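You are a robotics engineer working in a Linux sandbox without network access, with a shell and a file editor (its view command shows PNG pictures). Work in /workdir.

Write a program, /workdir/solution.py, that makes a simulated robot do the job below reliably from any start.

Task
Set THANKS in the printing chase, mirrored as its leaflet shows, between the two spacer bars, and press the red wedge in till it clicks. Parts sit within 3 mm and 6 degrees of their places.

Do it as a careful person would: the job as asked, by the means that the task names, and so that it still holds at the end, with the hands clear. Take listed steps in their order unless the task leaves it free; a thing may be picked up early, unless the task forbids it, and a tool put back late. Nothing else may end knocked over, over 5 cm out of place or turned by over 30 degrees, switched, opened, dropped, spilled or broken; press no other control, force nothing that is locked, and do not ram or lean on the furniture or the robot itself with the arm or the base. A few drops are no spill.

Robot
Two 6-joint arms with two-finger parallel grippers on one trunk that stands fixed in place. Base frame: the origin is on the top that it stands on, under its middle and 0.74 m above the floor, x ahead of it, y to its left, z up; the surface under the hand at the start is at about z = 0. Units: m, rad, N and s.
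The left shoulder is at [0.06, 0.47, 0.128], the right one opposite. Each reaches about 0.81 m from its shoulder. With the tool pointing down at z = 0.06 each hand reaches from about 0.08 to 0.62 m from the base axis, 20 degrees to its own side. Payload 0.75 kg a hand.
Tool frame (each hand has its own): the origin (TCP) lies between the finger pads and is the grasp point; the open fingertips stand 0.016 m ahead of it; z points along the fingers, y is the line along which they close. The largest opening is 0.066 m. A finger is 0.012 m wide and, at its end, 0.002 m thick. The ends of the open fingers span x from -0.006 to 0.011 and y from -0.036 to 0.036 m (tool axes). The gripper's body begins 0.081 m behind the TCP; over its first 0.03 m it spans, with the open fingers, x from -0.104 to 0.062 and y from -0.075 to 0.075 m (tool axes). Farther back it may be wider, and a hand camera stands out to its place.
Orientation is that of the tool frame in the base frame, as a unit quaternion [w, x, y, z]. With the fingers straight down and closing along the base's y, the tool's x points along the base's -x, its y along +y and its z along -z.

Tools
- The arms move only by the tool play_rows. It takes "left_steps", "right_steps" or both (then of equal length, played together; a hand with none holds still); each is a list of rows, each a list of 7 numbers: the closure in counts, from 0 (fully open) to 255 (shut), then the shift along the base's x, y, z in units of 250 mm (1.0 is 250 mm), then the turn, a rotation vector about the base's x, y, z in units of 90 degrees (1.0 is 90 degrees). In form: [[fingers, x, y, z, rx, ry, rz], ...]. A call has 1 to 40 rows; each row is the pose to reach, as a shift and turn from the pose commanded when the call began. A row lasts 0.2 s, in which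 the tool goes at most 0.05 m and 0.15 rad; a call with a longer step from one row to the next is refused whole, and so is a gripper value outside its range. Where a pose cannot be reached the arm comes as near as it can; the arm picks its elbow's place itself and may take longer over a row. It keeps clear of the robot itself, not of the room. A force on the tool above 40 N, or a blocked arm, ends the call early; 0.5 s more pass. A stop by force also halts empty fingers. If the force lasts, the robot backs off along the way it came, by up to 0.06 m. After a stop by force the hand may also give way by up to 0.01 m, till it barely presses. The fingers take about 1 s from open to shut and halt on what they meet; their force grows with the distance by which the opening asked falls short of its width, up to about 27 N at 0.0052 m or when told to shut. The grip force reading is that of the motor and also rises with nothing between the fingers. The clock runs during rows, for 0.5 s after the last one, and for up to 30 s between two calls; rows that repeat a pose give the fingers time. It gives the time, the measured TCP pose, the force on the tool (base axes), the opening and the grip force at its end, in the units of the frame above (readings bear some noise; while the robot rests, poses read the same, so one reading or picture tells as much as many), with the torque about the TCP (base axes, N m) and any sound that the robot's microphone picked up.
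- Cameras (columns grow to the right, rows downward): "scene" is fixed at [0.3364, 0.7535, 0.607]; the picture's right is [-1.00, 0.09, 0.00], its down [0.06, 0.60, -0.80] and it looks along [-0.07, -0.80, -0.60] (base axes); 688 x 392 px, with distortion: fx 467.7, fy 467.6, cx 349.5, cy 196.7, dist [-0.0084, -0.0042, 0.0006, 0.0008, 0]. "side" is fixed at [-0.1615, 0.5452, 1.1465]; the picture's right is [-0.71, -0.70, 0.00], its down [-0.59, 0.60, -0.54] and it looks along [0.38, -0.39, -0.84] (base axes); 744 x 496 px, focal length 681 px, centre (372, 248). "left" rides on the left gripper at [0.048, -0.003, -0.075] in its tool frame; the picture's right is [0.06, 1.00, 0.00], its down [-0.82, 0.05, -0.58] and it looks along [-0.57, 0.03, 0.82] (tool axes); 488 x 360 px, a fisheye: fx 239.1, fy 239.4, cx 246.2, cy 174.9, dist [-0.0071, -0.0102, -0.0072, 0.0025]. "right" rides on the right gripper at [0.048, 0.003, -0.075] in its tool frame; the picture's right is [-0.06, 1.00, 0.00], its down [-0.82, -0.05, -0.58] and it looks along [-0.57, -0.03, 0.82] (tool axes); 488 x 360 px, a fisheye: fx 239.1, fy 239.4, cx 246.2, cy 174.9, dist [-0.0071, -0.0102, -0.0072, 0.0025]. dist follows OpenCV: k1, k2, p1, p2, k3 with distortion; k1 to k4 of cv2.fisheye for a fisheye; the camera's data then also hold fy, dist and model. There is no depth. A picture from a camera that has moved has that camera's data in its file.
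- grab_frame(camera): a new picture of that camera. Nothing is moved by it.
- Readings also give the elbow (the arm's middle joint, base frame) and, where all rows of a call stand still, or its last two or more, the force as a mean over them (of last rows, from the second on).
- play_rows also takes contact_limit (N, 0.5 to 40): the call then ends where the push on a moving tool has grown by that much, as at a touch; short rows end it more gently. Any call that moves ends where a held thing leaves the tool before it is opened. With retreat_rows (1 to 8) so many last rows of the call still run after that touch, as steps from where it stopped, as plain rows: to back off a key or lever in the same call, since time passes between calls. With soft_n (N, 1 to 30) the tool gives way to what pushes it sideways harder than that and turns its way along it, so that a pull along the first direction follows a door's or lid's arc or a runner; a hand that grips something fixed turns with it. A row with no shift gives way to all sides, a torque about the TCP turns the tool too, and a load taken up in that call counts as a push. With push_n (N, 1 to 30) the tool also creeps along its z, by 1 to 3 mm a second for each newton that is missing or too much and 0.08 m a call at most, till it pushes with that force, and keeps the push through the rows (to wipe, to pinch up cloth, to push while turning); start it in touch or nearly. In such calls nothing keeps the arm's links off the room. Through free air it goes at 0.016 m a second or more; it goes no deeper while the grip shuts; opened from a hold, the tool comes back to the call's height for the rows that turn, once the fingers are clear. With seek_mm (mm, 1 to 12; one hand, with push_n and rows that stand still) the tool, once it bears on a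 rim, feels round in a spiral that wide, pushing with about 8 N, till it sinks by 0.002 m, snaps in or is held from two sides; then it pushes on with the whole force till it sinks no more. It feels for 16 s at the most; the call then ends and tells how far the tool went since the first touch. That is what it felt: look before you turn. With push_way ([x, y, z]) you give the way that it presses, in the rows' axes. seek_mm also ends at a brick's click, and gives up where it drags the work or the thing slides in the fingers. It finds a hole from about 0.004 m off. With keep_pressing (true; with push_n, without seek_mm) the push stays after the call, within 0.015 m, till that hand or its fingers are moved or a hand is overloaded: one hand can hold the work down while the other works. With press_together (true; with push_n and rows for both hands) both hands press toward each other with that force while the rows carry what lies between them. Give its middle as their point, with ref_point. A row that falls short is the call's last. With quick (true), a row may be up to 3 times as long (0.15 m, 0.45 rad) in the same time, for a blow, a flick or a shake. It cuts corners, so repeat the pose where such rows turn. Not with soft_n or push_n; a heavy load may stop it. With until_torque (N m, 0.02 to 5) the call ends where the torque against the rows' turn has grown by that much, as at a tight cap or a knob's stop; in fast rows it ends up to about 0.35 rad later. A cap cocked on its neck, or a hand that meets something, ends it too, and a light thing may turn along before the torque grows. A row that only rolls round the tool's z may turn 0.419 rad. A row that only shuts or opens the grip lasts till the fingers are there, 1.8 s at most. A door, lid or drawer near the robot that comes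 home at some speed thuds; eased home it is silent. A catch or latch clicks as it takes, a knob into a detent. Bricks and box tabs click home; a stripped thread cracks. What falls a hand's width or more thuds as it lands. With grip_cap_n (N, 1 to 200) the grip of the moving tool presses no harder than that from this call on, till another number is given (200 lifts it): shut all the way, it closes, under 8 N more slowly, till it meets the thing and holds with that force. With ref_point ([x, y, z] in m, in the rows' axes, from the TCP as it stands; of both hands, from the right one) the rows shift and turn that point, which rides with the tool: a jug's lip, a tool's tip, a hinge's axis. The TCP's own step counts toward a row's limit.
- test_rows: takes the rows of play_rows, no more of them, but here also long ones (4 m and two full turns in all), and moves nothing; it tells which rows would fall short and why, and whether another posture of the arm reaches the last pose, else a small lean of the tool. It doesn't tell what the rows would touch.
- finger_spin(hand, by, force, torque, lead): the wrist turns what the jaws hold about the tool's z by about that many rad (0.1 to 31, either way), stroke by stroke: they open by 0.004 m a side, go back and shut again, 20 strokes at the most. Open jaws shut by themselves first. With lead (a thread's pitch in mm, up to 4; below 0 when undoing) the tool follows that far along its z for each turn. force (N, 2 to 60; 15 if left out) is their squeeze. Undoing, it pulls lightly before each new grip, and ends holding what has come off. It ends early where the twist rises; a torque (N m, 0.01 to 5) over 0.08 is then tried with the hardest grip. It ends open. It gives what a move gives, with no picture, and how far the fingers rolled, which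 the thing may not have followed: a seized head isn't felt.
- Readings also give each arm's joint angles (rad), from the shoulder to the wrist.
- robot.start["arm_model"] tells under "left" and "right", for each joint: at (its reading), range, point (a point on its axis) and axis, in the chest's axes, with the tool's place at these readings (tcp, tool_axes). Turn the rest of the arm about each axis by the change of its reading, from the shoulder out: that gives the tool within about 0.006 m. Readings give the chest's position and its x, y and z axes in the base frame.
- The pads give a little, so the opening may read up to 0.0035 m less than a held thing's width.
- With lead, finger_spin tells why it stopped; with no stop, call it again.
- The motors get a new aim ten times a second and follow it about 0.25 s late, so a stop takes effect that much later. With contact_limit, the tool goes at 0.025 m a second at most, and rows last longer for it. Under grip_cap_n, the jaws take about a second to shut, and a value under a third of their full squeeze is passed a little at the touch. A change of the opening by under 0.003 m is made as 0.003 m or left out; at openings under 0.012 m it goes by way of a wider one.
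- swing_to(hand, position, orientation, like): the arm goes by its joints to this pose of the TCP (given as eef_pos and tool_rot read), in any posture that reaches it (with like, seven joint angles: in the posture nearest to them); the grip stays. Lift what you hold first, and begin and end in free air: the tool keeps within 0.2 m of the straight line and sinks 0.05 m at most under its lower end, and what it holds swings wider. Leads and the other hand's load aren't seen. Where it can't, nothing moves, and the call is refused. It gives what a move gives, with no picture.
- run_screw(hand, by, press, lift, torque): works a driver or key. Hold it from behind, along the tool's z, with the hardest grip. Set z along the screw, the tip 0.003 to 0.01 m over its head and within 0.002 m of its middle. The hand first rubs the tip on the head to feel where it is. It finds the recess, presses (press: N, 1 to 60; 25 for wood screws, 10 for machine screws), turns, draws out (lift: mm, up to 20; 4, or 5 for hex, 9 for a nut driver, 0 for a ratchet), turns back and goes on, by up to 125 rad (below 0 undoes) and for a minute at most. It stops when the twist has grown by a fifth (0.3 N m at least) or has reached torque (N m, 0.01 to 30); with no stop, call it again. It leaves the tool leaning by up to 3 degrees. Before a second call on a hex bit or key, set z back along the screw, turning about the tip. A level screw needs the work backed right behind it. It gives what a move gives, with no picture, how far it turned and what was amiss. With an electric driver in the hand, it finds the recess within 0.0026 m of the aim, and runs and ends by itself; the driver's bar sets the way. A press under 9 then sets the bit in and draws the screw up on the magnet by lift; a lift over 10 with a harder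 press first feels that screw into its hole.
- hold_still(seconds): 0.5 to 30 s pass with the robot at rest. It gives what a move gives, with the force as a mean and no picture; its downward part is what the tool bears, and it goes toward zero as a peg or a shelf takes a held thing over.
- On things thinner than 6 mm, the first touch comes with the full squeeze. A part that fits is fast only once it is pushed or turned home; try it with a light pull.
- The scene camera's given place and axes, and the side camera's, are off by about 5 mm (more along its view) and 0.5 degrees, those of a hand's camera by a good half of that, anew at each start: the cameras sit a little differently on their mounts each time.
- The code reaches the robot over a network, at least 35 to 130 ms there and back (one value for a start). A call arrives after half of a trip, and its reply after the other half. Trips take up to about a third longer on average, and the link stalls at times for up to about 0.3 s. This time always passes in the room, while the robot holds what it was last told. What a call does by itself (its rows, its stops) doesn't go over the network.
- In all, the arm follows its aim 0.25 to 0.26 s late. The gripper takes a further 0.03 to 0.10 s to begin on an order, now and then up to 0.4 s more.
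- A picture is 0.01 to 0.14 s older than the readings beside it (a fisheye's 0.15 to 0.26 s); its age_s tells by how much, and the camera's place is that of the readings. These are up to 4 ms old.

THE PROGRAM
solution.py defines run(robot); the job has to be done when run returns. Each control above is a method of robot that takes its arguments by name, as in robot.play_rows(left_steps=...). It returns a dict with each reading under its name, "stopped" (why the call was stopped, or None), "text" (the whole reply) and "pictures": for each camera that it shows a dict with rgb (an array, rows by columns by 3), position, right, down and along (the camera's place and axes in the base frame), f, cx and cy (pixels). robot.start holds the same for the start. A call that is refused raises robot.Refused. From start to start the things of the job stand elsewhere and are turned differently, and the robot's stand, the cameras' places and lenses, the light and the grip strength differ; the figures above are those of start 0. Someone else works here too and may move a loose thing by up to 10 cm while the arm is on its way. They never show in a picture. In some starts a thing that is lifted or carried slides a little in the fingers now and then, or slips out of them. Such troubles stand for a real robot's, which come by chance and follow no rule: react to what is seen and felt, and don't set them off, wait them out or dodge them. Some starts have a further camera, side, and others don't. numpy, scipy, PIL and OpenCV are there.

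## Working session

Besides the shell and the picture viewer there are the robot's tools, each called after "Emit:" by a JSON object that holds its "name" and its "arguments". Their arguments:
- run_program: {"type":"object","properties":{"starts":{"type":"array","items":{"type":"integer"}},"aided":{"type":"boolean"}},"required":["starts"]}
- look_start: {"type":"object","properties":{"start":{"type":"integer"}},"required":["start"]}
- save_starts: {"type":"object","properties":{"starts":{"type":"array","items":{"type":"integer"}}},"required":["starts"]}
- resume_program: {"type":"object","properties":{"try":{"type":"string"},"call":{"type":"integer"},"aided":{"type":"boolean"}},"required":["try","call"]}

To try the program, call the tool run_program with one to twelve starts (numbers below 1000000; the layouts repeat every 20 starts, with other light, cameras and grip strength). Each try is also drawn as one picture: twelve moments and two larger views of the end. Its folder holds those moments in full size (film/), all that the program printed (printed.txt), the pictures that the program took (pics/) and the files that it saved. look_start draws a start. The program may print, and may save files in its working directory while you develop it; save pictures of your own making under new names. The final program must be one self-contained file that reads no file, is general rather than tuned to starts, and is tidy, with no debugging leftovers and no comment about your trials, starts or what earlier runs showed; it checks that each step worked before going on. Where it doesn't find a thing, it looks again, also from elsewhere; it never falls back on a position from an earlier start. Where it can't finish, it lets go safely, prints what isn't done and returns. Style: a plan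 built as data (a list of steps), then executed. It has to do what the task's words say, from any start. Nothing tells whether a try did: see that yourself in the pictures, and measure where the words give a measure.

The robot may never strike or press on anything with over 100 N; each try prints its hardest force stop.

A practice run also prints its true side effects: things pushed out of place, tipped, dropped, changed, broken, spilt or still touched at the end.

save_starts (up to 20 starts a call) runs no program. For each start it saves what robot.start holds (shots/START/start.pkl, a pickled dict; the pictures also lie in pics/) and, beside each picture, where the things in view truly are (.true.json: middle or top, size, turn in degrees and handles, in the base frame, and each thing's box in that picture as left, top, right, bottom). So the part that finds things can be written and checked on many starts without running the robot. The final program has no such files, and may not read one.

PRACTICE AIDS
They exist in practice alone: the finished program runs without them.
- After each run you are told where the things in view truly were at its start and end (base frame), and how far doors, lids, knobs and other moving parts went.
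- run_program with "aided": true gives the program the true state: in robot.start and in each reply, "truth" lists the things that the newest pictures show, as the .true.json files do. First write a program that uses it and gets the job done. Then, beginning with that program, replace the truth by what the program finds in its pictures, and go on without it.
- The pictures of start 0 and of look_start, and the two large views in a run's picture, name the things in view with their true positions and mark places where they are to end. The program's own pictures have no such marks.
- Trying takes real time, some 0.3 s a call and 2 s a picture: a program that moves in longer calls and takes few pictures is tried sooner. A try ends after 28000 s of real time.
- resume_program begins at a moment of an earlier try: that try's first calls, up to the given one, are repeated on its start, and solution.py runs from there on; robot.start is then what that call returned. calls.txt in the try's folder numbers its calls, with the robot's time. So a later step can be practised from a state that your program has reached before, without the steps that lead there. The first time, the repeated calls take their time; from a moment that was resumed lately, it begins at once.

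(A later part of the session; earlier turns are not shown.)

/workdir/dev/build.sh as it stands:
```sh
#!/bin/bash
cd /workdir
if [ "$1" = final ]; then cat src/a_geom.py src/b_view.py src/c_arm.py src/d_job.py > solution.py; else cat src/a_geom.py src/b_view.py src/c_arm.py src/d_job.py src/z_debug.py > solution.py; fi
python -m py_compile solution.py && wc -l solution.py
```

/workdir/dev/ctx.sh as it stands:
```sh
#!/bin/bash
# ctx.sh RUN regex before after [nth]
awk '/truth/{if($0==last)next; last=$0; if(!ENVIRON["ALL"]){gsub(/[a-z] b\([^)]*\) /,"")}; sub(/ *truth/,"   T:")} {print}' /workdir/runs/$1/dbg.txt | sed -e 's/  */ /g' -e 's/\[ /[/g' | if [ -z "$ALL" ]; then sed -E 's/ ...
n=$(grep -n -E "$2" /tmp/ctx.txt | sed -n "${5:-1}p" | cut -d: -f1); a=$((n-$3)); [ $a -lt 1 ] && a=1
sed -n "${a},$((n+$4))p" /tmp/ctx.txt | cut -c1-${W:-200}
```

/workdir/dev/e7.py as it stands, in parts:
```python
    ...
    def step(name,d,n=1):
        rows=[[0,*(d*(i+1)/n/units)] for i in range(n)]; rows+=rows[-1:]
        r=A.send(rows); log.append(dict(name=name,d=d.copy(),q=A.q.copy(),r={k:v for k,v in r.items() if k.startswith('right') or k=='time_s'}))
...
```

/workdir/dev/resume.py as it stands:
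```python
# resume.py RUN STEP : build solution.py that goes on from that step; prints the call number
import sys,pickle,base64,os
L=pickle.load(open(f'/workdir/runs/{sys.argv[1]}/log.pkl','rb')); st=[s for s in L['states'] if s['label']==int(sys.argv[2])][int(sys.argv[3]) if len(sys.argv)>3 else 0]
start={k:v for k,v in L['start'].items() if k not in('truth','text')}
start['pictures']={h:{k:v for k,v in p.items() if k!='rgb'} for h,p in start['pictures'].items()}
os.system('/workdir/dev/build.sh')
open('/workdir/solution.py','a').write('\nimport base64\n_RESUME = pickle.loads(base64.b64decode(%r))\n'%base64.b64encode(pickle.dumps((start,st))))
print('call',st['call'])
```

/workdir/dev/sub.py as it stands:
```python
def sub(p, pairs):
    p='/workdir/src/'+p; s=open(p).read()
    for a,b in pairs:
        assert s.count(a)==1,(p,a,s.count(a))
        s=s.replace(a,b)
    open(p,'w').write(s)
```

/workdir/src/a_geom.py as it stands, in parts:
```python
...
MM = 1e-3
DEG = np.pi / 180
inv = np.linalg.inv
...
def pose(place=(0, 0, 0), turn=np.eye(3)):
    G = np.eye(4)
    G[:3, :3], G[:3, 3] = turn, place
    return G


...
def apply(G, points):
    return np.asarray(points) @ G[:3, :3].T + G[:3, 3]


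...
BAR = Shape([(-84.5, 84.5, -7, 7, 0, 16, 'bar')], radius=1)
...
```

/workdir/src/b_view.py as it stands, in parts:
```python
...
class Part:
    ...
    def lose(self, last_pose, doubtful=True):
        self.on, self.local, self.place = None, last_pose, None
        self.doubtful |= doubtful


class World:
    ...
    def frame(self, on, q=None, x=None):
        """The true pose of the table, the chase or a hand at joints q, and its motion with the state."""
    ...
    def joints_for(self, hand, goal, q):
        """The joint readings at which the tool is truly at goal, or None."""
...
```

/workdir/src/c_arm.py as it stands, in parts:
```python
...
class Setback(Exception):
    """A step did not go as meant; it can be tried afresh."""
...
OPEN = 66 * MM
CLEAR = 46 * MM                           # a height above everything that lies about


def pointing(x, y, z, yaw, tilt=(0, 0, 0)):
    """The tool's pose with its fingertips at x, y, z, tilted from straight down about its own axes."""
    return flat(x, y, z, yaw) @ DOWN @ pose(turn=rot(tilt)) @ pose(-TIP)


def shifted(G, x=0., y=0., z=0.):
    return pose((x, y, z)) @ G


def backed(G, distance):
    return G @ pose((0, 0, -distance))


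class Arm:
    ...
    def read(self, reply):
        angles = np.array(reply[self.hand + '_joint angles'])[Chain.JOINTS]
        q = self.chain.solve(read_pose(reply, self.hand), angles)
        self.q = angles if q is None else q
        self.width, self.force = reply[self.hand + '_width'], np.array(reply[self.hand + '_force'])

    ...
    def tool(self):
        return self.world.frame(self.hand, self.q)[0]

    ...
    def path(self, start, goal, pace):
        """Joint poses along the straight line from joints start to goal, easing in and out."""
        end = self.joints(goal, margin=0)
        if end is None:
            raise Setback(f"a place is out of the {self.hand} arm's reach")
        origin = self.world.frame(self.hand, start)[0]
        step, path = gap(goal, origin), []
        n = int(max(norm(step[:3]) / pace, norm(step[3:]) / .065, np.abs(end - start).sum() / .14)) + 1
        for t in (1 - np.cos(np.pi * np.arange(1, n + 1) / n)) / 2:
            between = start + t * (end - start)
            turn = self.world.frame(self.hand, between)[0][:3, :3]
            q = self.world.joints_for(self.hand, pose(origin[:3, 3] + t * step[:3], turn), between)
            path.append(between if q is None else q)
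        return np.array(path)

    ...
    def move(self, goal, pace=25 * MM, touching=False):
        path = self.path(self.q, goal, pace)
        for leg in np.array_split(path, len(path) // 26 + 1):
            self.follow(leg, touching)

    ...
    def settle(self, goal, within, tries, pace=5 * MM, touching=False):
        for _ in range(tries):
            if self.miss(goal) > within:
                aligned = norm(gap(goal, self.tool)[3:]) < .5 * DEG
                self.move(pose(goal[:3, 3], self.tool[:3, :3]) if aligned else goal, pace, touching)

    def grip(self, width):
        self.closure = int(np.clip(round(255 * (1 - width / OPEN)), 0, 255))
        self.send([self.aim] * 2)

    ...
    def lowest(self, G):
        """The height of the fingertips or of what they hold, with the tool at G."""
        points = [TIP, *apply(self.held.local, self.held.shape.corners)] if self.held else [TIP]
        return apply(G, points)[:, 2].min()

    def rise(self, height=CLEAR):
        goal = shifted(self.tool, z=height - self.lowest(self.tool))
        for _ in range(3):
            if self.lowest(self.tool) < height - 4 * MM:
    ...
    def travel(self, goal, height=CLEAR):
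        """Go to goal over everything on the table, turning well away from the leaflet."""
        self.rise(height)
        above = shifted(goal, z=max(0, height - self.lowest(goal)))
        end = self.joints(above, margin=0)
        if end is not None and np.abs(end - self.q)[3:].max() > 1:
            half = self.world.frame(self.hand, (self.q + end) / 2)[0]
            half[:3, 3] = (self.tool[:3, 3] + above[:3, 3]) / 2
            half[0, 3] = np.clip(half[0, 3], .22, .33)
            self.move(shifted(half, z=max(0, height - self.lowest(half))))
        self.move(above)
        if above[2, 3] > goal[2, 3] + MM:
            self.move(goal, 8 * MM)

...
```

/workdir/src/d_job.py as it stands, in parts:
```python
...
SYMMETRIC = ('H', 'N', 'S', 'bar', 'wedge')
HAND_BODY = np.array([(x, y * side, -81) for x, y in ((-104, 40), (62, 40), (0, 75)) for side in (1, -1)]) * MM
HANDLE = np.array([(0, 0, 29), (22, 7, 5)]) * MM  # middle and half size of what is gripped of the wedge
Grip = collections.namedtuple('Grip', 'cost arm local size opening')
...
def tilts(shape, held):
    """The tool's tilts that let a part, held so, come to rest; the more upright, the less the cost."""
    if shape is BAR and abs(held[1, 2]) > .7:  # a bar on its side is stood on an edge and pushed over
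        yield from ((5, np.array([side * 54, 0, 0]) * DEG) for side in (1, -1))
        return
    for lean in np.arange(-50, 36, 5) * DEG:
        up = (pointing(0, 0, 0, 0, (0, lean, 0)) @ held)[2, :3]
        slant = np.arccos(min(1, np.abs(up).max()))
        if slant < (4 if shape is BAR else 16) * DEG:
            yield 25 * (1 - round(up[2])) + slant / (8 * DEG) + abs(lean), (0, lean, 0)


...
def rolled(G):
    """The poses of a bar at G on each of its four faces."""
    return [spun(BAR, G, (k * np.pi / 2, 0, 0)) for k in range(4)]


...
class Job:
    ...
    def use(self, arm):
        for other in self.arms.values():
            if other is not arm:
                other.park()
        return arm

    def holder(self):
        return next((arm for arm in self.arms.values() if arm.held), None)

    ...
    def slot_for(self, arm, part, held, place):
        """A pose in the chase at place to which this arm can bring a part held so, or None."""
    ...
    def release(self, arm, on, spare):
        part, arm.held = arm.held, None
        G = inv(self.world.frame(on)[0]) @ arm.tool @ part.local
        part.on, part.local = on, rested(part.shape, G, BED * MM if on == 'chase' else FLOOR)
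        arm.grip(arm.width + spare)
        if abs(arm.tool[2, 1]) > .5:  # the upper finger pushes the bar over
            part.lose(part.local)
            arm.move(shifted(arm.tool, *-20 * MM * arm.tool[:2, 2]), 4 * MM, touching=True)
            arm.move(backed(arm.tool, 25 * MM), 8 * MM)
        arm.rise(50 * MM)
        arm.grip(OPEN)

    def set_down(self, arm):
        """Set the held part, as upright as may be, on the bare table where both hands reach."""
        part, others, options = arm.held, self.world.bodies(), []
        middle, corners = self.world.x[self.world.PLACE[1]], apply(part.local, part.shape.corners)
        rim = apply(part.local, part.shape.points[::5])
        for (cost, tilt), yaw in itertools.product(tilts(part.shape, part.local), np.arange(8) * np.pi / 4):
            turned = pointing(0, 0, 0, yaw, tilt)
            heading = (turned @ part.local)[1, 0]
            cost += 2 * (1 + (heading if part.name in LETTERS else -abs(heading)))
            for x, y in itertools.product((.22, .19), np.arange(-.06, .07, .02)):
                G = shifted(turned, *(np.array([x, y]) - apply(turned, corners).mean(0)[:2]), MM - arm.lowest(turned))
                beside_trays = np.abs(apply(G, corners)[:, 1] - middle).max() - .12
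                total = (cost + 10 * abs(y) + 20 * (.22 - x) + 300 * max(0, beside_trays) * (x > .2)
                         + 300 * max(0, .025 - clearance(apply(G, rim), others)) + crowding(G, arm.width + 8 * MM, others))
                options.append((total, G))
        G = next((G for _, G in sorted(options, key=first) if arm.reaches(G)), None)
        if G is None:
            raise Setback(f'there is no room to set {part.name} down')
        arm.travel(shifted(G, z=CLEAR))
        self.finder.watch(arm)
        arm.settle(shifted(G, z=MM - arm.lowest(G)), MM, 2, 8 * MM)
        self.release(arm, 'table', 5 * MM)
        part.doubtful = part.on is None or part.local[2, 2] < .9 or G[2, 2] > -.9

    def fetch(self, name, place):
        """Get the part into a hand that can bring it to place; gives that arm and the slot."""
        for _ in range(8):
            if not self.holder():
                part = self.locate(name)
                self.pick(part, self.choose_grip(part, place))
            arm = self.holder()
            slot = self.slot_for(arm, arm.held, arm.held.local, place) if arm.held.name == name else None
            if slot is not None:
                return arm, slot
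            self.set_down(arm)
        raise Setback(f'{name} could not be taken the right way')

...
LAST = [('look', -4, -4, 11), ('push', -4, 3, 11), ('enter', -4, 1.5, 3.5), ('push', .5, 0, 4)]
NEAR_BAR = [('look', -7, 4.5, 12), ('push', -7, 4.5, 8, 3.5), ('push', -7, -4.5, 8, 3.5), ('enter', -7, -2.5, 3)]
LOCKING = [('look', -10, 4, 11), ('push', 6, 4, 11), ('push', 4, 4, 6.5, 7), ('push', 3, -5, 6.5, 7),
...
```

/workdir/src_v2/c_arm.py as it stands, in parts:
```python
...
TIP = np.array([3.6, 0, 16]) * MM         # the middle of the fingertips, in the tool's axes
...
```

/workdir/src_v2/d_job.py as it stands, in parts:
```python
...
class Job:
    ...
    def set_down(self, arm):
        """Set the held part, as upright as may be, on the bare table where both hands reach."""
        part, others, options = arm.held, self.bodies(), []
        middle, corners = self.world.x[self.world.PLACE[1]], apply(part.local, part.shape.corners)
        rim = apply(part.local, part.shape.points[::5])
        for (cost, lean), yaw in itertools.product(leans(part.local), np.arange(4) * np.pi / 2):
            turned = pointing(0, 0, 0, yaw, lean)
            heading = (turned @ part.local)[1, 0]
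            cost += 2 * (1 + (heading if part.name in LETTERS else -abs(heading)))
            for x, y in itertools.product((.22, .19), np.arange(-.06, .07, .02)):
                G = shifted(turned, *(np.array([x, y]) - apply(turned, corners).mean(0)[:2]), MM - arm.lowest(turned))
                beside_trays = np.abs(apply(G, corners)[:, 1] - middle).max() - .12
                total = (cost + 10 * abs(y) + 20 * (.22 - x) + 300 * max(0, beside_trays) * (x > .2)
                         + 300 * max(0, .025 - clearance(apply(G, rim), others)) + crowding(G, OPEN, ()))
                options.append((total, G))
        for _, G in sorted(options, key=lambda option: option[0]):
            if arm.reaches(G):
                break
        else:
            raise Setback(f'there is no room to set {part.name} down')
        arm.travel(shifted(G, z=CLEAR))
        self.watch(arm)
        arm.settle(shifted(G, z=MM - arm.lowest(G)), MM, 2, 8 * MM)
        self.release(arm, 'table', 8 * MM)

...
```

```bash
cd /workdir; grep -v -e ' v[0-9]* bar ' runs/022_start5/dbg.txt | sed -n '/c692/,$p' | grep -E 'SETBACK|still 255|^>|release' | cut -c1-150 | head -60; NOT=' T:' dev/ctx.sh 022_start5 'did not go in' 28 2 | cut -c1-330
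```

```text
> pick ('bar', '(189.2 10.8 -0.4 y0.4 t0.3)', 'left', '(32.4 0.0 25.5 y0.0 t0.0)', 0.026, 0.6)
   c707 still 255 {} w 14.9 (222.6 11.7 23.8 y-0.1 t0.4) [ 1.7 -9.   0.5]
> set_down 
!! SETBACK a move was refused: row 2 steps farther than a row can; nothing moved
>> step 11 set the near bar call 766
> set_down 
!! SETBACK bar slipped out of the left hand
>> step 11 set the near bar call 822
> locate bar
> locate bar
> pick ('bar', '(172.4 58.2 -0.4 y143.4 t0.3)', 'right', '(-32.4 0.0 25.5 y180.0 t0.0)', 0.026, 0.4)
   c841 still 255 {} w 12.8 (202.7 38.3 22.9 y-36.5 t0.6) [-1.2 -1.5  3.8]
> insert ('bar', 'right')
!! SETBACK bar did not go in
>> step 11 set the near bar call 854
> set_down 
> release (-123.1 -7.7 3.5 y90.1 t1.3)
> locate bar
> pick ('bar', '(220.0 0.8 3.0 y90.2 t0.0)', 'left', '(32.4 0.0 25.5 y0.0 t0.0)', 0.026, 0.1)
   c877 still 255 {} w 13.0 (218.9 34.8 26.6 y89.9 t0.8) [-0.2 -2.3  4.5]
> insert ('bar', 'left')
> release (-24.5 1.4 15.0 y89.9 t0.3)
>> step 12 check the loose forme call 896
> inspect 
>> step 13 press the wedge in call 901
> locate wedge
> pick ('wedge', '(369.7 -284.4 2.6 y2.3 t0.0)', 'right', '(3.6 0.0 44.0 y180.0 t0.0)', 0.026, 0.1)
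   c911 still 255 {} w 12.8 (373.8 -284.2 44.2 y-177.9 t0.2) [-0.7  0.3  3.6]
> insert ('wedge', 'right')
   c929 still 255 {'push_n': 25} w 13.0 (307.1 14.5 52.9 y-89.8 t1.1) [-4.1 -5.1 27.7]
> release (-35.7 2.8 10.0 y90.4 t1.8)
>> step 14 check the locked forme call 933
> inspect 
 c832 v18 bar 1.00/146 (175.5 58.5 -0.3 y143.3 t0.2)
 c832 v18 bar 0.53/148 (171.4 53.0 8.8 y143.3 t90.0)
 c832 v18 bar 0.97/146 (175.6 58.5 -1.5 y143.3 t0.4)
 c833 still 155 {} w 26.0 (199.5 39.5 65.0 y-36.9 t0.4) [-3.1 -11.2 -0.9]
 c834 mv r 4 (199.6 41.1 40.3 y-36.7 t0.7) err [-2.24 2.1 1.63] [-0.1 0.3 0.02] F [0.1 -1.4 1.7] w 26.0 
 c835 mv r 1 (201.1 40.3 40.3 y-36.7 t0.7) err [-0.73 1.3 1.62] [-0.11 0.03 -0. ] F [2.8 8.5 -0.4] w 26.0 
 c836 v19 bar 0.98/146 (175.8 58.4 -0.6 y143.3 t0.2)
 c836 v19 bar 0.55/148 (171.7 53.0 9.2 y143.2 t90.0)
 c836 v19 bar 0.97/146 (175.9 58.4 -1.4 y143.3 t0.5)
 c837 mv r 1 (201.2 40.1 37.4 y-36.7 t0.6) err [-0.95 1.31 -0.42] [0.11 -0.06 -0.06] F [3.6 12.1 -0.5] w 26.0 
 c838 mv r 1 (201.6 38.9 36.4 y-36.5 t0.7) err [-0.54 0.11 -1.43] [-0.11 0.03 0.11] F [3.4 13.6 -0.8] w 26.0 
 c839 mv r 3 (202.7 39.3 25.8 y-36.5 t0.5) err [0.62 0.39 1.97] [0.26 -0.3 0.04] F [-0.7 2.2 1.3] w 26.0 
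 c840 mv r 1 (202.5 38.7 23.5 y-36.5 t0.5) err [0.41 -0.21 -0.34] [-0. 0. 0.01] F [-1.1 0.1 2.5] w 26.0 
 c841 still 255 {} w 12.8 (202.7 38.3 22.9 y-36.5 t0.6) [-1.2 -1.5 3.8]
 c842 mv r 7 (201.7 36.6 66.7 y-36.3 t0.7) err [-0.96 -1.63 -4.36] [-0.54 0.12 0.2 ] F [0.3 1. -4.6] w 12.8 HELD bar d [-4 3 2] tilt 1 est 1
 c843 mv r 1 (202.3 37.6 70.3 y-36.3 t0.6) err [-0.37 -0.64 -0.75] [-0.44 0.08 0.18] F [-1.1 -0.8 -3.9] w 12.8 HELD bar d [-4 3 2] tilt 0 est 1
> insert ('bar', 'right')
 c844 mv r 15 (321.1 -18.7 80.2 y-89.4 t0.3) err [1. 0.79 1.11] [0.15 -0.3 0.2 ] F [-2.8 -4.2 -0.1] w 12.8 HELD bar d [-2 2 1] tilt 0 est 0
 c845 v20 chase 0.77/221 [342.7 9.11 0.06] | bar 0.76/55 (38.5 -0.2 11.9 y89.8 t0.0) | bar 0.83/127 (-34.6 -0.0 24.0 y179.7 t0.5) =(-20.8 6.8 56.7 y90.9 t1.0)
 c846 mv r 7 (321.4 -21.0 50.8 y-90.3 t0.2) err [1.47 -0.13 2.49] [0.38 -0.25 0.02] F [1.4 0.8 2.4] w 12.8 HELD bar d [-2 1 0] tilt 1 est 0
 c847 mv r 1 (321.3 -20.9 50.3 y-90.2 t0.2) err [1.37 -0.03 1.99] [0. 0. 0.] F [2.1 1.7 7.2] w 12.8 HELD bar d [-2 1 1] tilt 1 est 0
 c848 mv r 1 (321.3 -20.9 50.3 y-90.4 t0.3) err [1.37 -0.02 1.99] [-0.07 -0.08 -0.16] F [1.3 1.9 6.5] w 12.8 HELD bar d [-2 1 1] tilt 1 est 0
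 c849 v21 chase 0.72/203 [342.83 8.95 0.05] | bar 1.00/31 (38.3 -0.4 12.0 y90.0 t0.0) | bar 0.95/127 (-34.8 -0.1 23.9 y179.7 t0.1) =(-19.8 4.7 26.4 y89.9 t0.2)
 c850 mv r 1 (321.1 -20.6 50.7 y-90.2 t0.3) err [1.08 0.73 2.74] [-0.13 -0.07 0.12] F [4.1 4.9 -0.8] w 12.8 HELD bar d [-1 1 0] tilt 1 est 0
 c851 mv r 1 (320.8 -20.9 50.6 y-90.4 t0.2) err [0.77 0.42 2.64] [0.16 0.01 -0.16] F [6.2 8.9 1. ] w 12.8 HELD bar d [-2 1 0] tilt 1 est 0
 c852 mv r 1 (320.8 -21.0 50.5 y-90.4 t0.3) err [0.77 0.33 2.54] [0.08 -0.08 0. ] F [5.5 7.8 2.4] w 12.8 HELD bar d [-2 1 0] tilt 1 est 0
 c853 mv r 3 (320.7 -22.0 49.7 y-90.4 t4.1) err [0.71 0.78 7.96] [0.67 -0.52 -0.18] F [3. 5.5 5.7] w 12.8 HELD bar d [-2 1 1] tilt 3 est 4
 c854 mv r 3 (320.8 -21.9 49.6 y-90.5 t4.3) err [0.8 0.79 7.87] [0.84 -0.67 -0.25] F [-2.3 -4.4 9.3] w 12.8 HELD bar d [-1 1 1] tilt 4 est 4
!! SETBACK bar did not go in
>> step 11 set the near bar call 854
> set_down 
```

```bash
cd /workdir; python - <<'E'
exec(open('/workdir/dev/sub.py').read())
sub('c_arm.py',[
('''        """Joint poses along the straight line from joints start to goal, easing in and out."""''',
 '''        """Joint poses from joints start to goal, easing in and out; the lowest point goes straight."""'''),
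('''            turn = self.world.frame(self.hand, between)[0][:3, :3]
            q = self.world.joints_for(self.hand, pose(origin[:3, 3] + t * step[:3], turn), between)
''','''            G = pose(origin[:3, 3] + t * step[:3], self.world.frame(self.hand, between)[0][:3, :3])
            height = (1 - t) * self.lowest(origin) + t * self.lowest(goal)
            q = self.world.joints_for(self.hand, self.at_height(G, height), between)
'''),
('''        """The height of the fingertips or of what they hold, with the tool at G."""
        points = [TIP, *apply(self.held.local, self.held.shape.corners)] if self.held else [TIP]
        return apply(G, points)[:, 2].min()

    def rise(self, height=CLEAR):
        goal = shifted(self.tool, z=height - self.lowest(self.tool))
''','''        """The height of the lowest point of the hand and what it holds, with the tool at G."""
        load = apply(self.held.local, self.held.shape.corners) if self.held else []
        return apply(G, [TIP, *HAND_BODY, *load])[:, 2].min()

    def at_height(self, G, height):
        return shifted(G, z=height - self.lowest(G))

    def rise(self, height=CLEAR):
        goal = self.at_height(self.tool, height)
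'''),
("above = shifted(goal, z=max(0, height - self.lowest(goal)))","above = self.at_height(goal, max(height, self.lowest(goal)))"),
("self.move(shifted(half, z=max(0, height - self.lowest(half))))","self.move(self.at_height(half, max(height, self.lowest(half))))"),
("# a height above everything that lies about\n","# a height above everything that lies about\nHAND_BODY = np.array([(x, y * side, -81) for x, y in ((-104, 40), (62, 40), (0, 75)) for side in (1, -1)]) * MM\n"),
])
sub('d_job.py',[
("HAND_BODY = np.array([(x, y * side, -81) for x, y in ((-104, 40), (62, 40), (0, 75)) for side in (1, -1)]) * MM\n",""),
('''        part, arm.held = arm.held, None
        G = inv(self.world.frame(on)[0]) @ arm.tool @ part.local
''','''        canted = abs(arm.tool[2, 1]) > .5
        if canted:
            arm.move(shifted(arm.tool, z=-3 * MM), touching=True)
        part, arm.held = arm.held, None
        G = inv(self.world.frame(on)[0]) @ arm.tool @ part.local
'''),
('''        if abs(arm.tool[2, 1]) > .5:  # the upper finger pushes the bar over
            part.lose(part.local)
            arm.move(shifted(arm.tool, *-20 * MM * arm.tool[:2, 2]), 4 * MM, touching=True)
''','''        if canted:  # the upper finger draws the bar over
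            part.lose(part.local)
            arm.move(shifted(arm.tool, *-20 * MM * arm.tool[:2, 2], -3 * MM), 3 * MM, touching=True)
'''),
("G = shifted(turned, *(np.array([x, y]) - apply(turned, corners).mean(0)[:2]), MM - arm.lowest(turned))","G = arm.at_height(shifted(turned, *((x, y) - apply(turned, corners).mean(0)[:2])), MM)"),
("arm.settle(shifted(G, z=MM - arm.lowest(G)), MM, 2, 8 * MM)","arm.settle(arm.at_height(G, MM), MM, 2, 8 * MM)"),
("NEAR_BAR = [('look', -7, 4.5, 12), ('push', -7, 4.5, 8, 3.5), ('push', -7, -4.5, 8, 3.5), ('enter', -7, -2.5, 3)]",
 "NEAR_BAR = [('look', -12, 4.5, 11), ('push', -1, 4.5, 11), ('push', -7, 4.5, 11), ('push', -7, 4.5, 8, 3.5),\n            ('push', -7, -4.5, 8, 3.5), ('enter', -7, -2.5, 3)]"),
])
E
python dev/resume.py 019_start5 11 2>&1 | tail -3
```

```text
1525 solution.py
call 322
```

Emit:
{"name": "resume_program", "arguments": {"try": "019_start5", "call": 322, "aided": true}}

```text
start 5: the program ran to its end; ended at 1333 s after 651 calls; force stops 0; side effects: none; picture: runs/023_start5/film.png
truly, at the start (base frame, m): letter s block middle [0.326, 0.309, 0.016], turned -86.0 degrees; letter k block middle [0.255, 0.302, 0.016], turned -81.0 degrees; letter n block middle [0.403, 0.257, 0.016], turned -86.0 degrees; letter a block middle [0.396, 0.317, 0.016], turned -82.0 degrees; letter h block middle [0.333, 0.249, 0.016], turned -81.0 degrees; letter t block middle [0.209, 0.073, 0.012], turned 179.0 degrees; spacer bar middle [0.363, -0.19, 0.012], turned 2.0 degrees; spacer bar middle [0.365, -0.236, 0.012], turned 2.0 degrees; locking wedge middle [0.367, -0.284, 0.021], turned 2.0 degrees; printing chase middle [0.34, 0.01, 0.01], turned -90.0 degrees; spacer tray middle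 [0.365, -0.238, 0.006], turned -88.0 degrees; letter e block middle [0.262, 0.241, 0.016], turned -88.0 degrees; letter r block middle [0.339, 0.188, 0.016], turned -88.0 degrees; type tray middle [0.333, 0.249, 0.006], turned -84.0 degrees; type leaflet middle [0.605, -0.032, 0.133], turned -88.0 degrees; folded cream t-shirt middle [0.305, -0.455, 0.031], turned -89.0 degrees
truly, at the end (base frame, m): letter s block middle [0.351, 0.084, 0.024], turned -90.0 degrees; letter k block middle [0.351, 0.055, 0.024], turned -90.0 degrees; letter n block middle [0.351, 0.024, 0.024], turned -90.0 degrees; letter a block middle [0.351, -0.004, 0.024], turned -90.0 degrees; letter h block middle [0.351, -0.034, 0.024], turned -90.0 degrees; letter t block middle [0.351, -0.062, 0.024], turned -90.0 degrees; spacer bar middle [0.324, 0.01, 0.02], turned 90.0 degrees; spacer bar middle [0.378, 0.011, 0.02], turned 90.0 degrees; locking wedge middle [0.306, 0.01, 0.029], turned 90.0 degrees; letter e block middle [0.263, 0.24, 0.016], turned -88.0 degrees; folded cream t-shirt middle [0.305, -0.455, 0.031], turned -89.0 degrees; folded cream t-shirt middle [0.315, -0.451, 0.01], turned -91.0 degrees; type tray middle [0.334, 0.248, 0.006], turned -84.0 degrees; spacer tray middle [0.365, -0.238, 0.006], turned -88.0 degrees; letter r block middle [0.34, 0.187, 0.016], turned -88.0 degrees; printing chase middle [0.34, 0.01, 0.01], turned -90.0 degrees
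Done.
```

```bash
cd /workdir; grep -v -e ' v[0-9]* bar ' runs/023_start5/dbg.txt | grep -E 'SETBACK|still 255|^>|release' | cut -c1-150 | head -70; grep -v -e '   truth' -e ' v[0-9]* bar ' runs/023_start5/dbg.txt | grep -B3 -A6 -m1 '> release' | cut -c1-200;  python - <<'E'
import pickle
L=pickle.load(open('/workdir/runs/023_start5/log.pkl','rb'))
for k,v in enumerate(L['views']):
    print(k,v['call'],[ (t['centre'],t['yaw'],t['tilt']) for t in v['truth'] if 'bar' in t['name'] and t['centre'][0]<.3])
E
```

```text
>> step 11 set the near bar call 322
> locate bar
> locate bar
> pick ('bar', '(365.2 -190.9 4.8 y7.5 t0.2)', 'right', '(-32.4 0.0 25.5 y180.0 t0.0)', 0.026, 0.2)
   c334 still 255 {} w 14.8 (332.1 -194.6 27.7 y-172.8 t0.4) [1.3 0.2 5.5]
> set_down 
> release (-154.6 -2.9 18.2 y0.7 t36.1)
> locate bar
> pick ('bar', '(187.7 8.9 0.1 y1.7 t0.2)', 'left', '(32.4 0.0 25.5 y0.0 t0.0)', 0.026, 0.6)
   c425 still 255 {} w 14.8 (221.3 10.2 24.8 y1.3 t0.2) [ 2.7 -9.2 -1.1]
> set_down 
> release (-150.4 33.4 13.9 y-0.9 t35.3)
> locate bar
> pick ('bar', '(187.8 30.8 5.2 y3.4 t8.4)', 'left', '(32.4 0.0 25.5 y0.0 t0.0)', 0.026, 5.6)
   c517 still 255 {} w 14.8 (224.1 33.5 22.6 y1.3 t0.7) [-2.4  6.9 -0.3]
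> set_down 
> release (-153.9 4.8 19.7 y-179.5 t36.8)
> locate bar
> pick ('bar', '(189.4 12.4 -0.8 y-1.1 t0.3)', 'right', '(32.4 0.0 25.5 y0.0 t0.0)', 0.026, 0.6)
   c581 still 255 {} w 14.9 (225.5 12.6 22.4 y-1.7 t0.4) [2.1 2.8 4.9]
> set_down 
> release (-155.6 -21.4 20.2 y-3.2 t36.3)
> locate bar
> pick ('bar', '(189.0 -13.0 0.1 y-4.1 t0.4)', 'right', '(32.4 0.0 25.5 y0.0 t0.0)', 0.026, 0.6)
   c669 still 255 {} w 14.8 (223.1 -13.4 22.8 y-4.1 t0.5) [1.2 1.7 4.5]
> set_down 
> release (-149.5 -11.8 7.9 y179.4 t35.8)
> locate bar
> pick ('bar', '(189.5 7.3 0.5 y177.0 t0.4)', 'right', '(-32.4 0.0 25.5 y180.0 t0.0)', 0.026, 0.6)
   c756 still 255 {} w 14.8 (224.4 3.7 20.5 y-3.3 t0.4) [-2.5 -2.6  2.5]
> set_down 
> release (-151.3 -24.4 17.6 y-0.9 t36.3)
> locate bar
> pick ('bar', '(189.7 -10.2 -0.0 y0.1 t0.3)', 'left', '(32.4 0.0 25.5 y0.0 t0.0)', 0.026, 0.6)
   c838 still 255 {} w 14.9 (223.6 -5.3 23.5 y0.1 t0.5) [-2.6 10.1  0.5]
> set_down 
> release (-152.4 4.8 16.6 y-179.4 t36.3)
> locate bar
> pick ('bar', '(189.7 23.5 0.1 y0.5 t0.1)', 'left', '(32.4 0.0 25.5 y0.0 t0.0)', 0.026, 0.6)
   c896 still 255 {} w 13.0 (224.0 24.9 25.3 y-0.2 t0.3) [ 0.6 -3.6  4.8]
> insert ('bar', 'left')
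> release (-25.0 1.4 14.2 y89.7 t0.5)
>> step 12 check the loose forme call 920
> inspect 
>> step 13 press the wedge in call 935
> locate wedge
> pick ('wedge', '(369.7 -284.4 2.6 y2.3 t0.0)', 'right', '(3.6 0.0 44.0 y180.0 t0.0)', 0.026, 0.1)
   c945 still 255 {} w 12.8 (372.6 -285.9 45.5 y-178.3 t0.4) [ 0.7 -1.1  3.4]
> insert ('wedge', 'right')
   c963 still 255 {'push_n': 25} w 13.0 (307.0 13.8 53.9 y-89.9 t1.1) [-5.  -7.2 27.6]
> release (-35.6 3.3 10.1 y90.3 t1.8)
>> step 14 check the locked forme call 968
> inspect 
   c395 v2 chase 0.66/71 [342.74   9.57   0.01] | T 0.82/38 (10.9 -72.8 12.0 y-89.5 t0.0) | H 0.79/126 (8.4 -43.4 11.9 y-90.3 t0.1) | A 0.69/90 (7.1 -14.0 11.9 y-90.0 t0.0) | K 0.73/98 (8.8 45.4 12.0 
   c396 mv r 6 (156.4 -13.7 23.4 y-179.7 t54.0) err [-1.62  0.7   0.71] [0.04 0.26 0.29] F [-0.2  0.9  2.5] w 14.8 HELD bar d [-3 -1  0] tilt 144 est 144
   c397 mv r 1 (156.5 -14.0 22.9 y-179.5 t54.0) err [-1.51  0.38  0.29] [-0.01 -0.    0.26] F [-1.4  0.3  2. ] w 14.8 HELD bar d [-3 -2  0] tilt 144 est 144
> release (-154.6 -2.9 18.2 y0.7 t36.1)
   c398 mv r 1 (158.0 -13.6 21.5 y-179.7 t54.3) err [1.5  0.43 1.59] [ 0.27 -0.33 -0.29] F [0.6 1.8 4.7] w 14.8 HELD bar d [-4 -1  0] tilt 144 est 144
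   c399 still 178 {} w 19.8 (158.8 -13.1 22.5 y179.8 t54.6) [ 0.7 -0.5  0.6]
   c400 mv r 6 (159.4 -27.9 21.6 y179.6 t55.0) err [0.65 1.55 2.09] [ 0.41 -0.34 -0.16] F [ 3.1  4.4 -4.3] w 19.8 
   c401 mv r 4 (159.3 -46.8 38.8 y179.6 t55.6) err [0.12 1.59 2.84] [ 0.66 -0.27 -0.01] F [ 0.9  4.8 -5.6] w 19.8 
   c402 mv r 4 (159.8 -48.3 65.8 y179.7 t55.4) err [ 0.47 -1.55 -0.39] [-0.28 -0.27  0.06] F [ 1.   0.3 -5.9] w 19.8 
   c403 still 0 {} w 66.0 (159.4 -47.6 67.0 y179.8 t55.5) [ 0.7 -0.2 -4.9]
0 327 []
1 332 []
2 395 [([0.186, -0.005, 0.052], 0.0, 143)]
3 409 [([0.185, 0.01, 0.007], 1.0, 90)]
4 416 [([0.185, 0.01, 0.007], 1.0, 90)]
5 421 [([0.185, 0.01, 0.007], 1.0, 90)]
6 486 [([0.188, 0.045, 0.054], 1.0, 37)]
7 500 [([0.188, 0.031, 0.007], 1.0, 90)]
8 507 [([0.188, 0.031, 0.007], 1.0, 90)]
9 511 [([0.188, 0.031, 0.007], 1.0, 90)]
10 549 [([0.188, 0.024, 0.057], -179.0, 143)]
11 561 [([0.188, 0.014, 0.007], 179.0, 90)]
12 569 [([0.188, 0.014, 0.007], 179.0, 90)]
13 574 [([0.188, 0.014, 0.007], 179.0, 90)]
14 640 [([0.185, -0.019, 0.056], 176.0, 36)]
15 653 [([0.186, -0.01, 0.007], 176.0, 90)]
16 660 [([0.186, -0.01, 0.007], 176.0, 90)]
17 663 [([0.186, -0.01, 0.007], 176.0, 90)]
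18 725 [([0.19, -0.002, 0.057], 0.0, 144)]
19 739 [([0.188, 0.007, 0.007], -3.0, 90)]
20 747 [([0.188, 0.007, 0.007], -3.0, 90)]
21 752 [([0.188, 0.007, 0.007], -3.0, 90)]
22 808 [([0.191, -0.021, 0.058], 180.0, 36)]
23 819 [([0.188, -0.007, 0.007], -180.0, 90)]
24 827 [([0.188, -0.007, 0.007], -180.0, 90)]
25 832 [([0.188, -0.007, 0.007], -180.0, 90)]
26 870 [([0.189, 0.023, 0.058], 0.0, 37)]
27 881 [([0.188, 0.025, 0.008], 0.0, 0)]
28 888 [([0.188, 0.025, 0.008], 0.0, 0)]
29 893 [([0.188, 0.025, 0.008], 0.0, 0)]
30 901 []
31 905 []
32 916 []
33 920 []
34 925 []
35 930 []
36 935 []
37 940 []
38 943 []
39 949 []
40 952 []
41 962 []
42 971 []
```

```bash
cd /workdir; sed -n '394,402p' runs/023_start5/calls.txt | cut -c1-260; cat > solution.py <<'E'
import numpy as np
def run(robot):
    def go(c,x=0,y=0,z=0,n=3):
        rows=[[c,x/250*t,y/250*t,z/250*t,0,0,0] for t in np.r_[np.linspace(0,1,n+1)[1:],1]]
        r=robot.play_rows(right_steps=rows)
        b=[t for t in r['truth'] if 'bar' in t['name'] and t['centre'][0]<.3]
        print(c,x,y,z,np.round(np.array(r['right_eef_pos'])*1e3,1),r['right_force'],r['right_width'],[(t['centre'],t['tilt']) for t in b])
    go(255)
    go(255,z=-2); go(255,z=-2)
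    go(190)
    go(178)
    for k in range(5): go(178,y=-4,z=-.5)
E
```

```text
394 593.4 s play_rows
395 593.5 s grab_frame
396 596.1 s play_rows
397 597.4 s play_rows
398 598.6 s play_rows
399 600.2 s play_rows
400 602.5 s play_rows
401 604.3 s play_rows
402 606.1 s play_rows
```

Emit:
{"name": "resume_program", "arguments": {"try": "023_start5", "call": 397, "aided": true}}

```text
start 5: the program ran to its end; ended at 612 s after 10 calls; force stops 0; side effects: none; picture: runs/024_start5/film.png
truly, at the start (base frame, m): letter s block middle [0.326, 0.309, 0.016], turned -86.0 degrees; letter k block middle [0.255, 0.302, 0.016], turned -81.0 degrees; letter n block middle [0.403, 0.257, 0.016], turned -86.0 degrees; letter a block middle [0.396, 0.317, 0.016], turned -82.0 degrees; letter h block middle [0.333, 0.249, 0.016], turned -81.0 degrees; letter t block middle [0.209, 0.073, 0.012], turned 179.0 degrees; spacer bar middle [0.363, -0.19, 0.012], turned 2.0 degrees; spacer bar middle [0.365, -0.236, 0.012], turned 2.0 degrees; locking wedge middle [0.367, -0.284, 0.021], turned 2.0 degrees; printing chase middle [0.34, 0.01, 0.01], turned -90.0 degrees; spacer tray middle [0.365, -0.238, 0.006], turned -88.0 degrees; letter e block middle [0.262, 0.241, 0.016], turned -88.0 degrees; letter r block middle [0.339, 0.188, 0.016], turned -88.0 degrees; type tray middle [0.333, 0.249, 0.006], turned -84.0 degrees; type leaflet middle [0.605, -0.032, 0.133], turned -88.0 degrees; folded cream t-shirt middle [0.305, -0.455, 0.031], turned -89.0 degrees
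truly, at the end (base frame, m): letter s block middle [0.349, 0.084, 0.024], turned -90.0 degrees; letter k block middle [0.348, 0.056, 0.024], turned -90.0 degrees; letter n block middle [0.347, 0.025, 0.024], turned -90.0 degrees; letter a block middle [0.347, -0.004, 0.024], turned -90.0 degrees; letter h block middle [0.348, -0.034, 0.024], turned -90.0 degrees; letter t block middle [0.35, -0.062, 0.024], turned -90.0 degrees; spacer bar middle [0.185, 0.007, 0.007], turned 1.0 degrees; spacer bar middle [0.377, 0.011, 0.02], turned 90.0 degrees; locking wedge middle [0.367, -0.284, 0.021], turned 2.0 degrees; printing chase middle [0.34, 0.01, 0.01], turned -90.0 degrees; letter e block middle [0.262, 0.241, 0.016], turned -88.0 degrees; type tray middle [0.333, 0.249, 0.006], turned -84.0 degrees; letter r block middle [0.339, 0.188, 0.016], turned -88.0 degrees; spacer tray middle [0.365, -0.238, 0.006], turned -88.0 degrees; type leaflet middle [0.605, -0.032, 0.133], turned -88.0 degrees
255 0 0 0 [162.6 -14.5  22.9] [-1.6, -0.4, 1.8] 0.0148 [([0.185, 0.0, 0.011], 143)]
255 0 0 -2 [163.2 -14.5  22.4] [-0.8, -0.6, 4.9] 0.0148 [([0.185, 0.0, 0.011], 144)]
255 0 0 -2 [163.2 -14.   20.9] [-1.7, -1.8, 5.2] 0.0149 [([0.185, 0.0, 0.01], 144)]
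190 0 0 0 [164.5 -13.4  22.5] [1.1, 0.3, 1.5] 0.0166 [([0.185, 0.007, 0.007], 90)]
178 0 0 0 [164.  -13.6  22.2] [-0.4, 0.7, 0.0] 0.0196 [([0.185, 0.007, 0.007], 90)]
178 0 -4 -0.5 [163.8 -15.5  21. ] [0.4, 5.3, 1.7] 0.0188 [([0.185, 0.007, 0.007], 90)]
178 0 -4 -0.5 [163.7 -16.5  21. ] [0.8, 8.0, 2.2] 0.019 [([0.185, 0.007, 0.007], 90)]
178 0 -4 -0.5 [163.5 -20.7  21.1] [2.1, 9.2, 1.8] 0.019 [([0.185, 0.007, 0.007], 90)]
178 0 -4 -0.5 [162.6 -24.   21.1] [1.4, 9.3, 2.5] 0.0193 [([0.185, 0.007, 0.007], 90)]
178 0 -4 -0.5 [162.1 -28.6  21.1] [0.6, 9.3, 3.5] 0.0193 [([0.185, 0.007, 0.007], 90)]
```

```bash
cd /workdir; cat > solution.py <<'E'
import numpy as np
def run(robot):
    def show(r,*a):
        b=[t for t in r['truth'] if 'bar' in t['name'] and t['centre'][0]<.3]
        print(*a,np.round(np.array(r['right_eef_pos'])*1e3,1),r['right_force'],r['right_width'],[(t['centre'],t['tilt']) for t in b],r['stopped'])
    def go(c,x=0,y=0,z=0,n=3,**k):
        rows=[[c,x/250*t,y/250*t,z/250*t,0,0,0] for t in np.r_[np.linspace(0,1,n+1)[1:],1]]
        show(robot.play_rows(right_steps=rows,**k),c,x,y,z)
    go(255,z=-4)
    rows=[[255 if k<4 else 186,0,-3*(k+1)/250,-min(k+1,4)*1./250,0,0,0] for k in range(10)]
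    show(robot.play_rows(right_steps=rows),'drag')
    go(186,y=-16,z=12)
E
```

```text
(no output)
```

Emit:
{"name": "resume_program", "arguments": {"try": "023_start5", "call": 397, "aided": true}}

```text
start 5: the program ran to its end; ended at 603 s after 3 calls; force stops 0; side effects: none; picture: runs/025_start5/film.png
truly, at the start (base frame, m): letter s block middle [0.326, 0.309, 0.016], turned -86.0 degrees; letter k block middle [0.255, 0.302, 0.016], turned -81.0 degrees; letter n block middle [0.403, 0.257, 0.016], turned -86.0 degrees; letter a block middle [0.396, 0.317, 0.016], turned -82.0 degrees; letter h block middle [0.333, 0.249, 0.016], turned -81.0 degrees; letter t block middle [0.209, 0.073, 0.012], turned 179.0 degrees; spacer bar middle [0.363, -0.19, 0.012], turned 2.0 degrees; spacer bar middle [0.365, -0.236, 0.012], turned 2.0 degrees; locking wedge middle [0.367, -0.284, 0.021], turned 2.0 degrees; printing chase middle [0.34, 0.01, 0.01], turned -90.0 degrees; spacer tray middle [0.365, -0.238, 0.006], turned -88.0 degrees; letter e block middle [0.262, 0.241, 0.016], turned -88.0 degrees; letter r block middle [0.339, 0.188, 0.016], turned -88.0 degrees; type tray middle [0.333, 0.249, 0.006], turned -84.0 degrees; type leaflet middle [0.605, -0.032, 0.133], turned -88.0 degrees; folded cream t-shirt middle [0.305, -0.455, 0.031], turned -89.0 degrees
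truly, at the end (base frame, m): letter s block middle [0.349, 0.084, 0.024], turned -90.0 degrees; letter k block middle [0.348, 0.056, 0.024], turned -90.0 degrees; letter n block middle [0.347, 0.025, 0.024], turned -90.0 degrees; letter a block middle [0.347, -0.004, 0.024], turned -90.0 degrees; letter h block middle [0.348, -0.034, 0.024], turned -90.0 degrees; letter t block middle [0.35, -0.062, 0.024], turned -90.0 degrees; spacer bar middle [0.184, 0.007, 0.007], turned 1.0 degrees; spacer bar middle [0.377, 0.011, 0.02], turned 90.0 degrees; locking wedge middle [0.367, -0.284, 0.021], turned 2.0 degrees; letter e block middle [0.262, 0.241, 0.016], turned -88.0 degrees; printing chase middle [0.34, 0.01, 0.01], turned -90.0 degrees; type tray middle [0.333, 0.249, 0.006], turned -84.0 degrees; letter r block middle [0.339, 0.188, 0.016], turned -88.0 degrees; spacer tray middle [0.365, -0.238, 0.006], turned -88.0 degrees; folded cream t-shirt middle [0.315, -0.451, 0.01], turned -91.0 degrees; folded cream t-shirt middle [0.305, -0.455, 0.031], turned -89.0 degrees
255 0 0 -4 [162.9 -13.8  21.2] [-1.0, -0.8, 5.0] 0.0149 [([0.185, 0.001, 0.01], 144)] None
drag [161.4 -36.8  21.5] [0.0, 9.1, 5.2] 0.0179 [([0.184, 0.007, 0.007], 90)] None
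186 0 -16 12 [163.4 -60.4  22. ] [0.5, 4.4, -5.1] 0.0179 [([0.184, 0.007, 0.007], 90)] None
```

```bash
cd /workdir; python - <<'E'
s=open('solution.py').read()
s=s[:s.index("    go(255,z=-4)")]+'''    go(255,z=-4)
    go(255,y=-6,z=-1)
    go(255,grip_cap_n=3)
    for k in range(6): go(255,y=-4,z=-.5)
    go(170)
    go(170,y=-16,z=12)
'''
open('solution.py','w').write(s)
E
```

```text
(no output)
```

Emit:
{"name": "resume_program", "arguments": {"try": "023_start5", "call": 397, "aided": true}}

```text
start 5: the program ran to its end; ended at 614 s after 11 calls; force stops 0; side effects: none; picture: runs/026_start5/film.png
truly, at the start (base frame, m): letter s block middle [0.326, 0.309, 0.016], turned -86.0 degrees; letter k block middle [0.255, 0.302, 0.016], turned -81.0 degrees; letter n block middle [0.403, 0.257, 0.016], turned -86.0 degrees; letter a block middle [0.396, 0.317, 0.016], turned -82.0 degrees; letter h block middle [0.333, 0.249, 0.016], turned -81.0 degrees; letter t block middle [0.209, 0.073, 0.012], turned 179.0 degrees; spacer bar middle [0.363, -0.19, 0.012], turned 2.0 degrees; spacer bar middle [0.365, -0.236, 0.012], turned 2.0 degrees; locking wedge middle [0.367, -0.284, 0.021], turned 2.0 degrees; printing chase middle [0.34, 0.01, 0.01], turned -90.0 degrees; spacer tray middle [0.365, -0.238, 0.006], turned -88.0 degrees; letter e block middle [0.262, 0.241, 0.016], turned -88.0 degrees; letter r block middle [0.339, 0.188, 0.016], turned -88.0 degrees; type tray middle [0.333, 0.249, 0.006], turned -84.0 degrees; type leaflet middle [0.605, -0.032, 0.133], turned -88.0 degrees; folded cream t-shirt middle [0.305, -0.455, 0.031], turned -89.0 degrees
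truly, at the end (base frame, m): letter s block middle [0.349, 0.084, 0.024], turned -90.0 degrees; letter k block middle [0.348, 0.056, 0.024], turned -90.0 degrees; letter n block middle [0.347, 0.025, 0.024], turned -90.0 degrees; letter a block middle [0.347, -0.004, 0.024], turned -90.0 degrees; letter h block middle [0.348, -0.034, 0.024], turned -90.0 degrees; letter t block middle [0.35, -0.062, 0.024], turned -90.0 degrees; spacer bar middle [0.182, -0.012, 0.007], turned 1.0 degrees; spacer bar middle [0.377, 0.011, 0.02], turned 90.0 degrees; locking wedge middle [0.367, -0.284, 0.021], turned 2.0 degrees; letter e block middle [0.262, 0.241, 0.016], turned -88.0 degrees; printing chase middle [0.34, 0.01, 0.01], turned -90.0 degrees; type tray middle [0.333, 0.249, 0.006], turned -84.0 degrees; letter r block middle [0.339, 0.188, 0.016], turned -88.0 degrees; spacer tray middle [0.365, -0.238, 0.006], turned -88.0 degrees; folded cream t-shirt middle [0.315, -0.451, 0.01], turned -91.0 degrees; folded cream t-shirt middle [0.305, -0.455, 0.031], turned -89.0 degrees
255 0 0 -4 [162.9 -13.8  21.2] [-1.0, -0.8, 5.0] 0.0149 [([0.185, 0.001, 0.01], 144)] None
255 0 -6 -1 [163.  -16.   20.8] [1.1, 6.0, 2.6] 0.0149 [([0.185, -0.001, 0.01], 144)] None
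255 0 0 0 [163.  -16.4  20.7] [0.1, 5.9, 1.4] 0.0158 [([0.185, -0.002, 0.01], 144)] None
255 0 -4 -0.5 [162.9 -19.5  20.9] [0.7, 7.4, 2.4] 0.0158 [([0.185, -0.005, 0.01], 145)] None
255 0 -4 -0.5 [162.2 -23.4  20.9] [1.5, 7.9, 2.6] 0.0158 [([0.184, -0.008, 0.01], 146)] None
255 0 -4 -0.5 [161.1 -26.3  21.1] [0.8, 8.5, 3.8] 0.0157 [([0.183, -0.012, 0.01], 145)] None
255 0 -4 -0.5 [160.9 -28.8  21.6] [0.2, 8.7, 5.2] 0.0157 [([0.183, -0.014, 0.01], 145)] None
255 0 -4 -0.5 [160.6 -32.3  22. ] [1.0, 9.7, 5.7] 0.0157 [([0.182, -0.018, 0.011], 146)] None
255 0 -4 -0.5 [160.5 -36.5  22.1] [0.4, 9.6, 5.5] 0.0157 [([0.182, -0.022, 0.011], 146)] None
170 0 0 0 [160.7 -35.5  23.2] [1.1, 0.1, 1.5] 0.0217 [([0.182, -0.012, 0.007], 90)] None
170 0 -16 12 [162.8 -60.   22.4] [1.3, 3.7, -4.7] 0.0217 [([0.182, -0.012, 0.007], 90)] None
```

```bash
cd /workdir; python - <<'E'
exec(open('/workdir/dev/sub.py').read())
sub('d_job.py',[
('''    """The tool's tilts that let a part, held so, come to rest; the more upright, the less the cost."""
    if shape is BAR and abs(held[1, 2]) > .7:  # a bar on its side is stood on an edge and pushed over
        yield from ((5, np.array([side * 54, 0, 0]) * DEG) for side in (1, -1))
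        return
''','''    """The tool's tilts that let a part, held so, come to rest; the more upright, the less the cost."""
'''),
('''        canted = abs(arm.tool[2, 1]) > .5
        if canted:
            arm.move(shifted(arm.tool, z=-3 * MM), touching=True)
''',''),
('''        if canted:  # the upper finger draws the bar over
            part.lose(part.local)
            arm.move(shifted(arm.tool, *-20 * MM * arm.tool[:2, 2], -3 * MM), 3 * MM, touching=True)
            arm.move(backed(arm.tool, 25 * MM), 8 * MM)
''',''),
("np.arange(8) * np.pi / 4)","np.arange(4) * np.pi / 2)"),
("self.release(arm, 'table', 5 * MM)","self.release(arm, 'table', 8 * MM)"),
('''    def fetch(self, name, place):
''','''    def hand_over(self, arm):
        """Pass a bar that is held on its side to the other hand, which grips it upright."""
        part, other = arm.held, next(other for other in self.arms.values() if other is not arm)
        tilt = (other.side * np.pi / 4, 0, 0)
        self.use(arm).travel(pointing(.27, 0, .1, np.pi, tilt))
        G = arm.tool @ part.local
        along = np.copysign(70 * MM, -apply(inv(G), arm.tool[:3, 3])[0]) + apply(inv(G), arm.tool[:3, 3])[0]
        goal = backed(pointing(*apply(G, BAR.centre + (along, 0, 0)), 0, tilt), -2 * MM)
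        other.grip(35 * MM)
        other.travel(backed(goal, .05))
        other.settle(goal, MM, 3, 8 * MM)
        other.grip(0)
        if other.width < 10 * MM:
            raise Setback('the bar was missed in the air')
        arm.held, other.held, other.held_width = None, part, other.width
        part.on, part.local = other.hand, min(rolled(inv(other.tool) @ G), key=lambda held: held[2, 2])
        part.doubtful = True
        arm.grip(35 * MM)
        arm.move(backed(arm.tool, .05), 8 * MM)
        self.use(other)

    def fetch(self, name, place):
'''),
('''            arm = self.holder()
            slot = self.slot_for(''','''            if self.holder().held.name == 'bar' and abs(self.holder().held.local[1, 2]) > .7:
                self.hand_over(self.holder())
            arm = self.holder()
            slot = self.slot_for('''),
])
E
python dev/resume.py 019_start5 11 2>&1 | tail -3
```

```text
1538 solution.py
call 322
```

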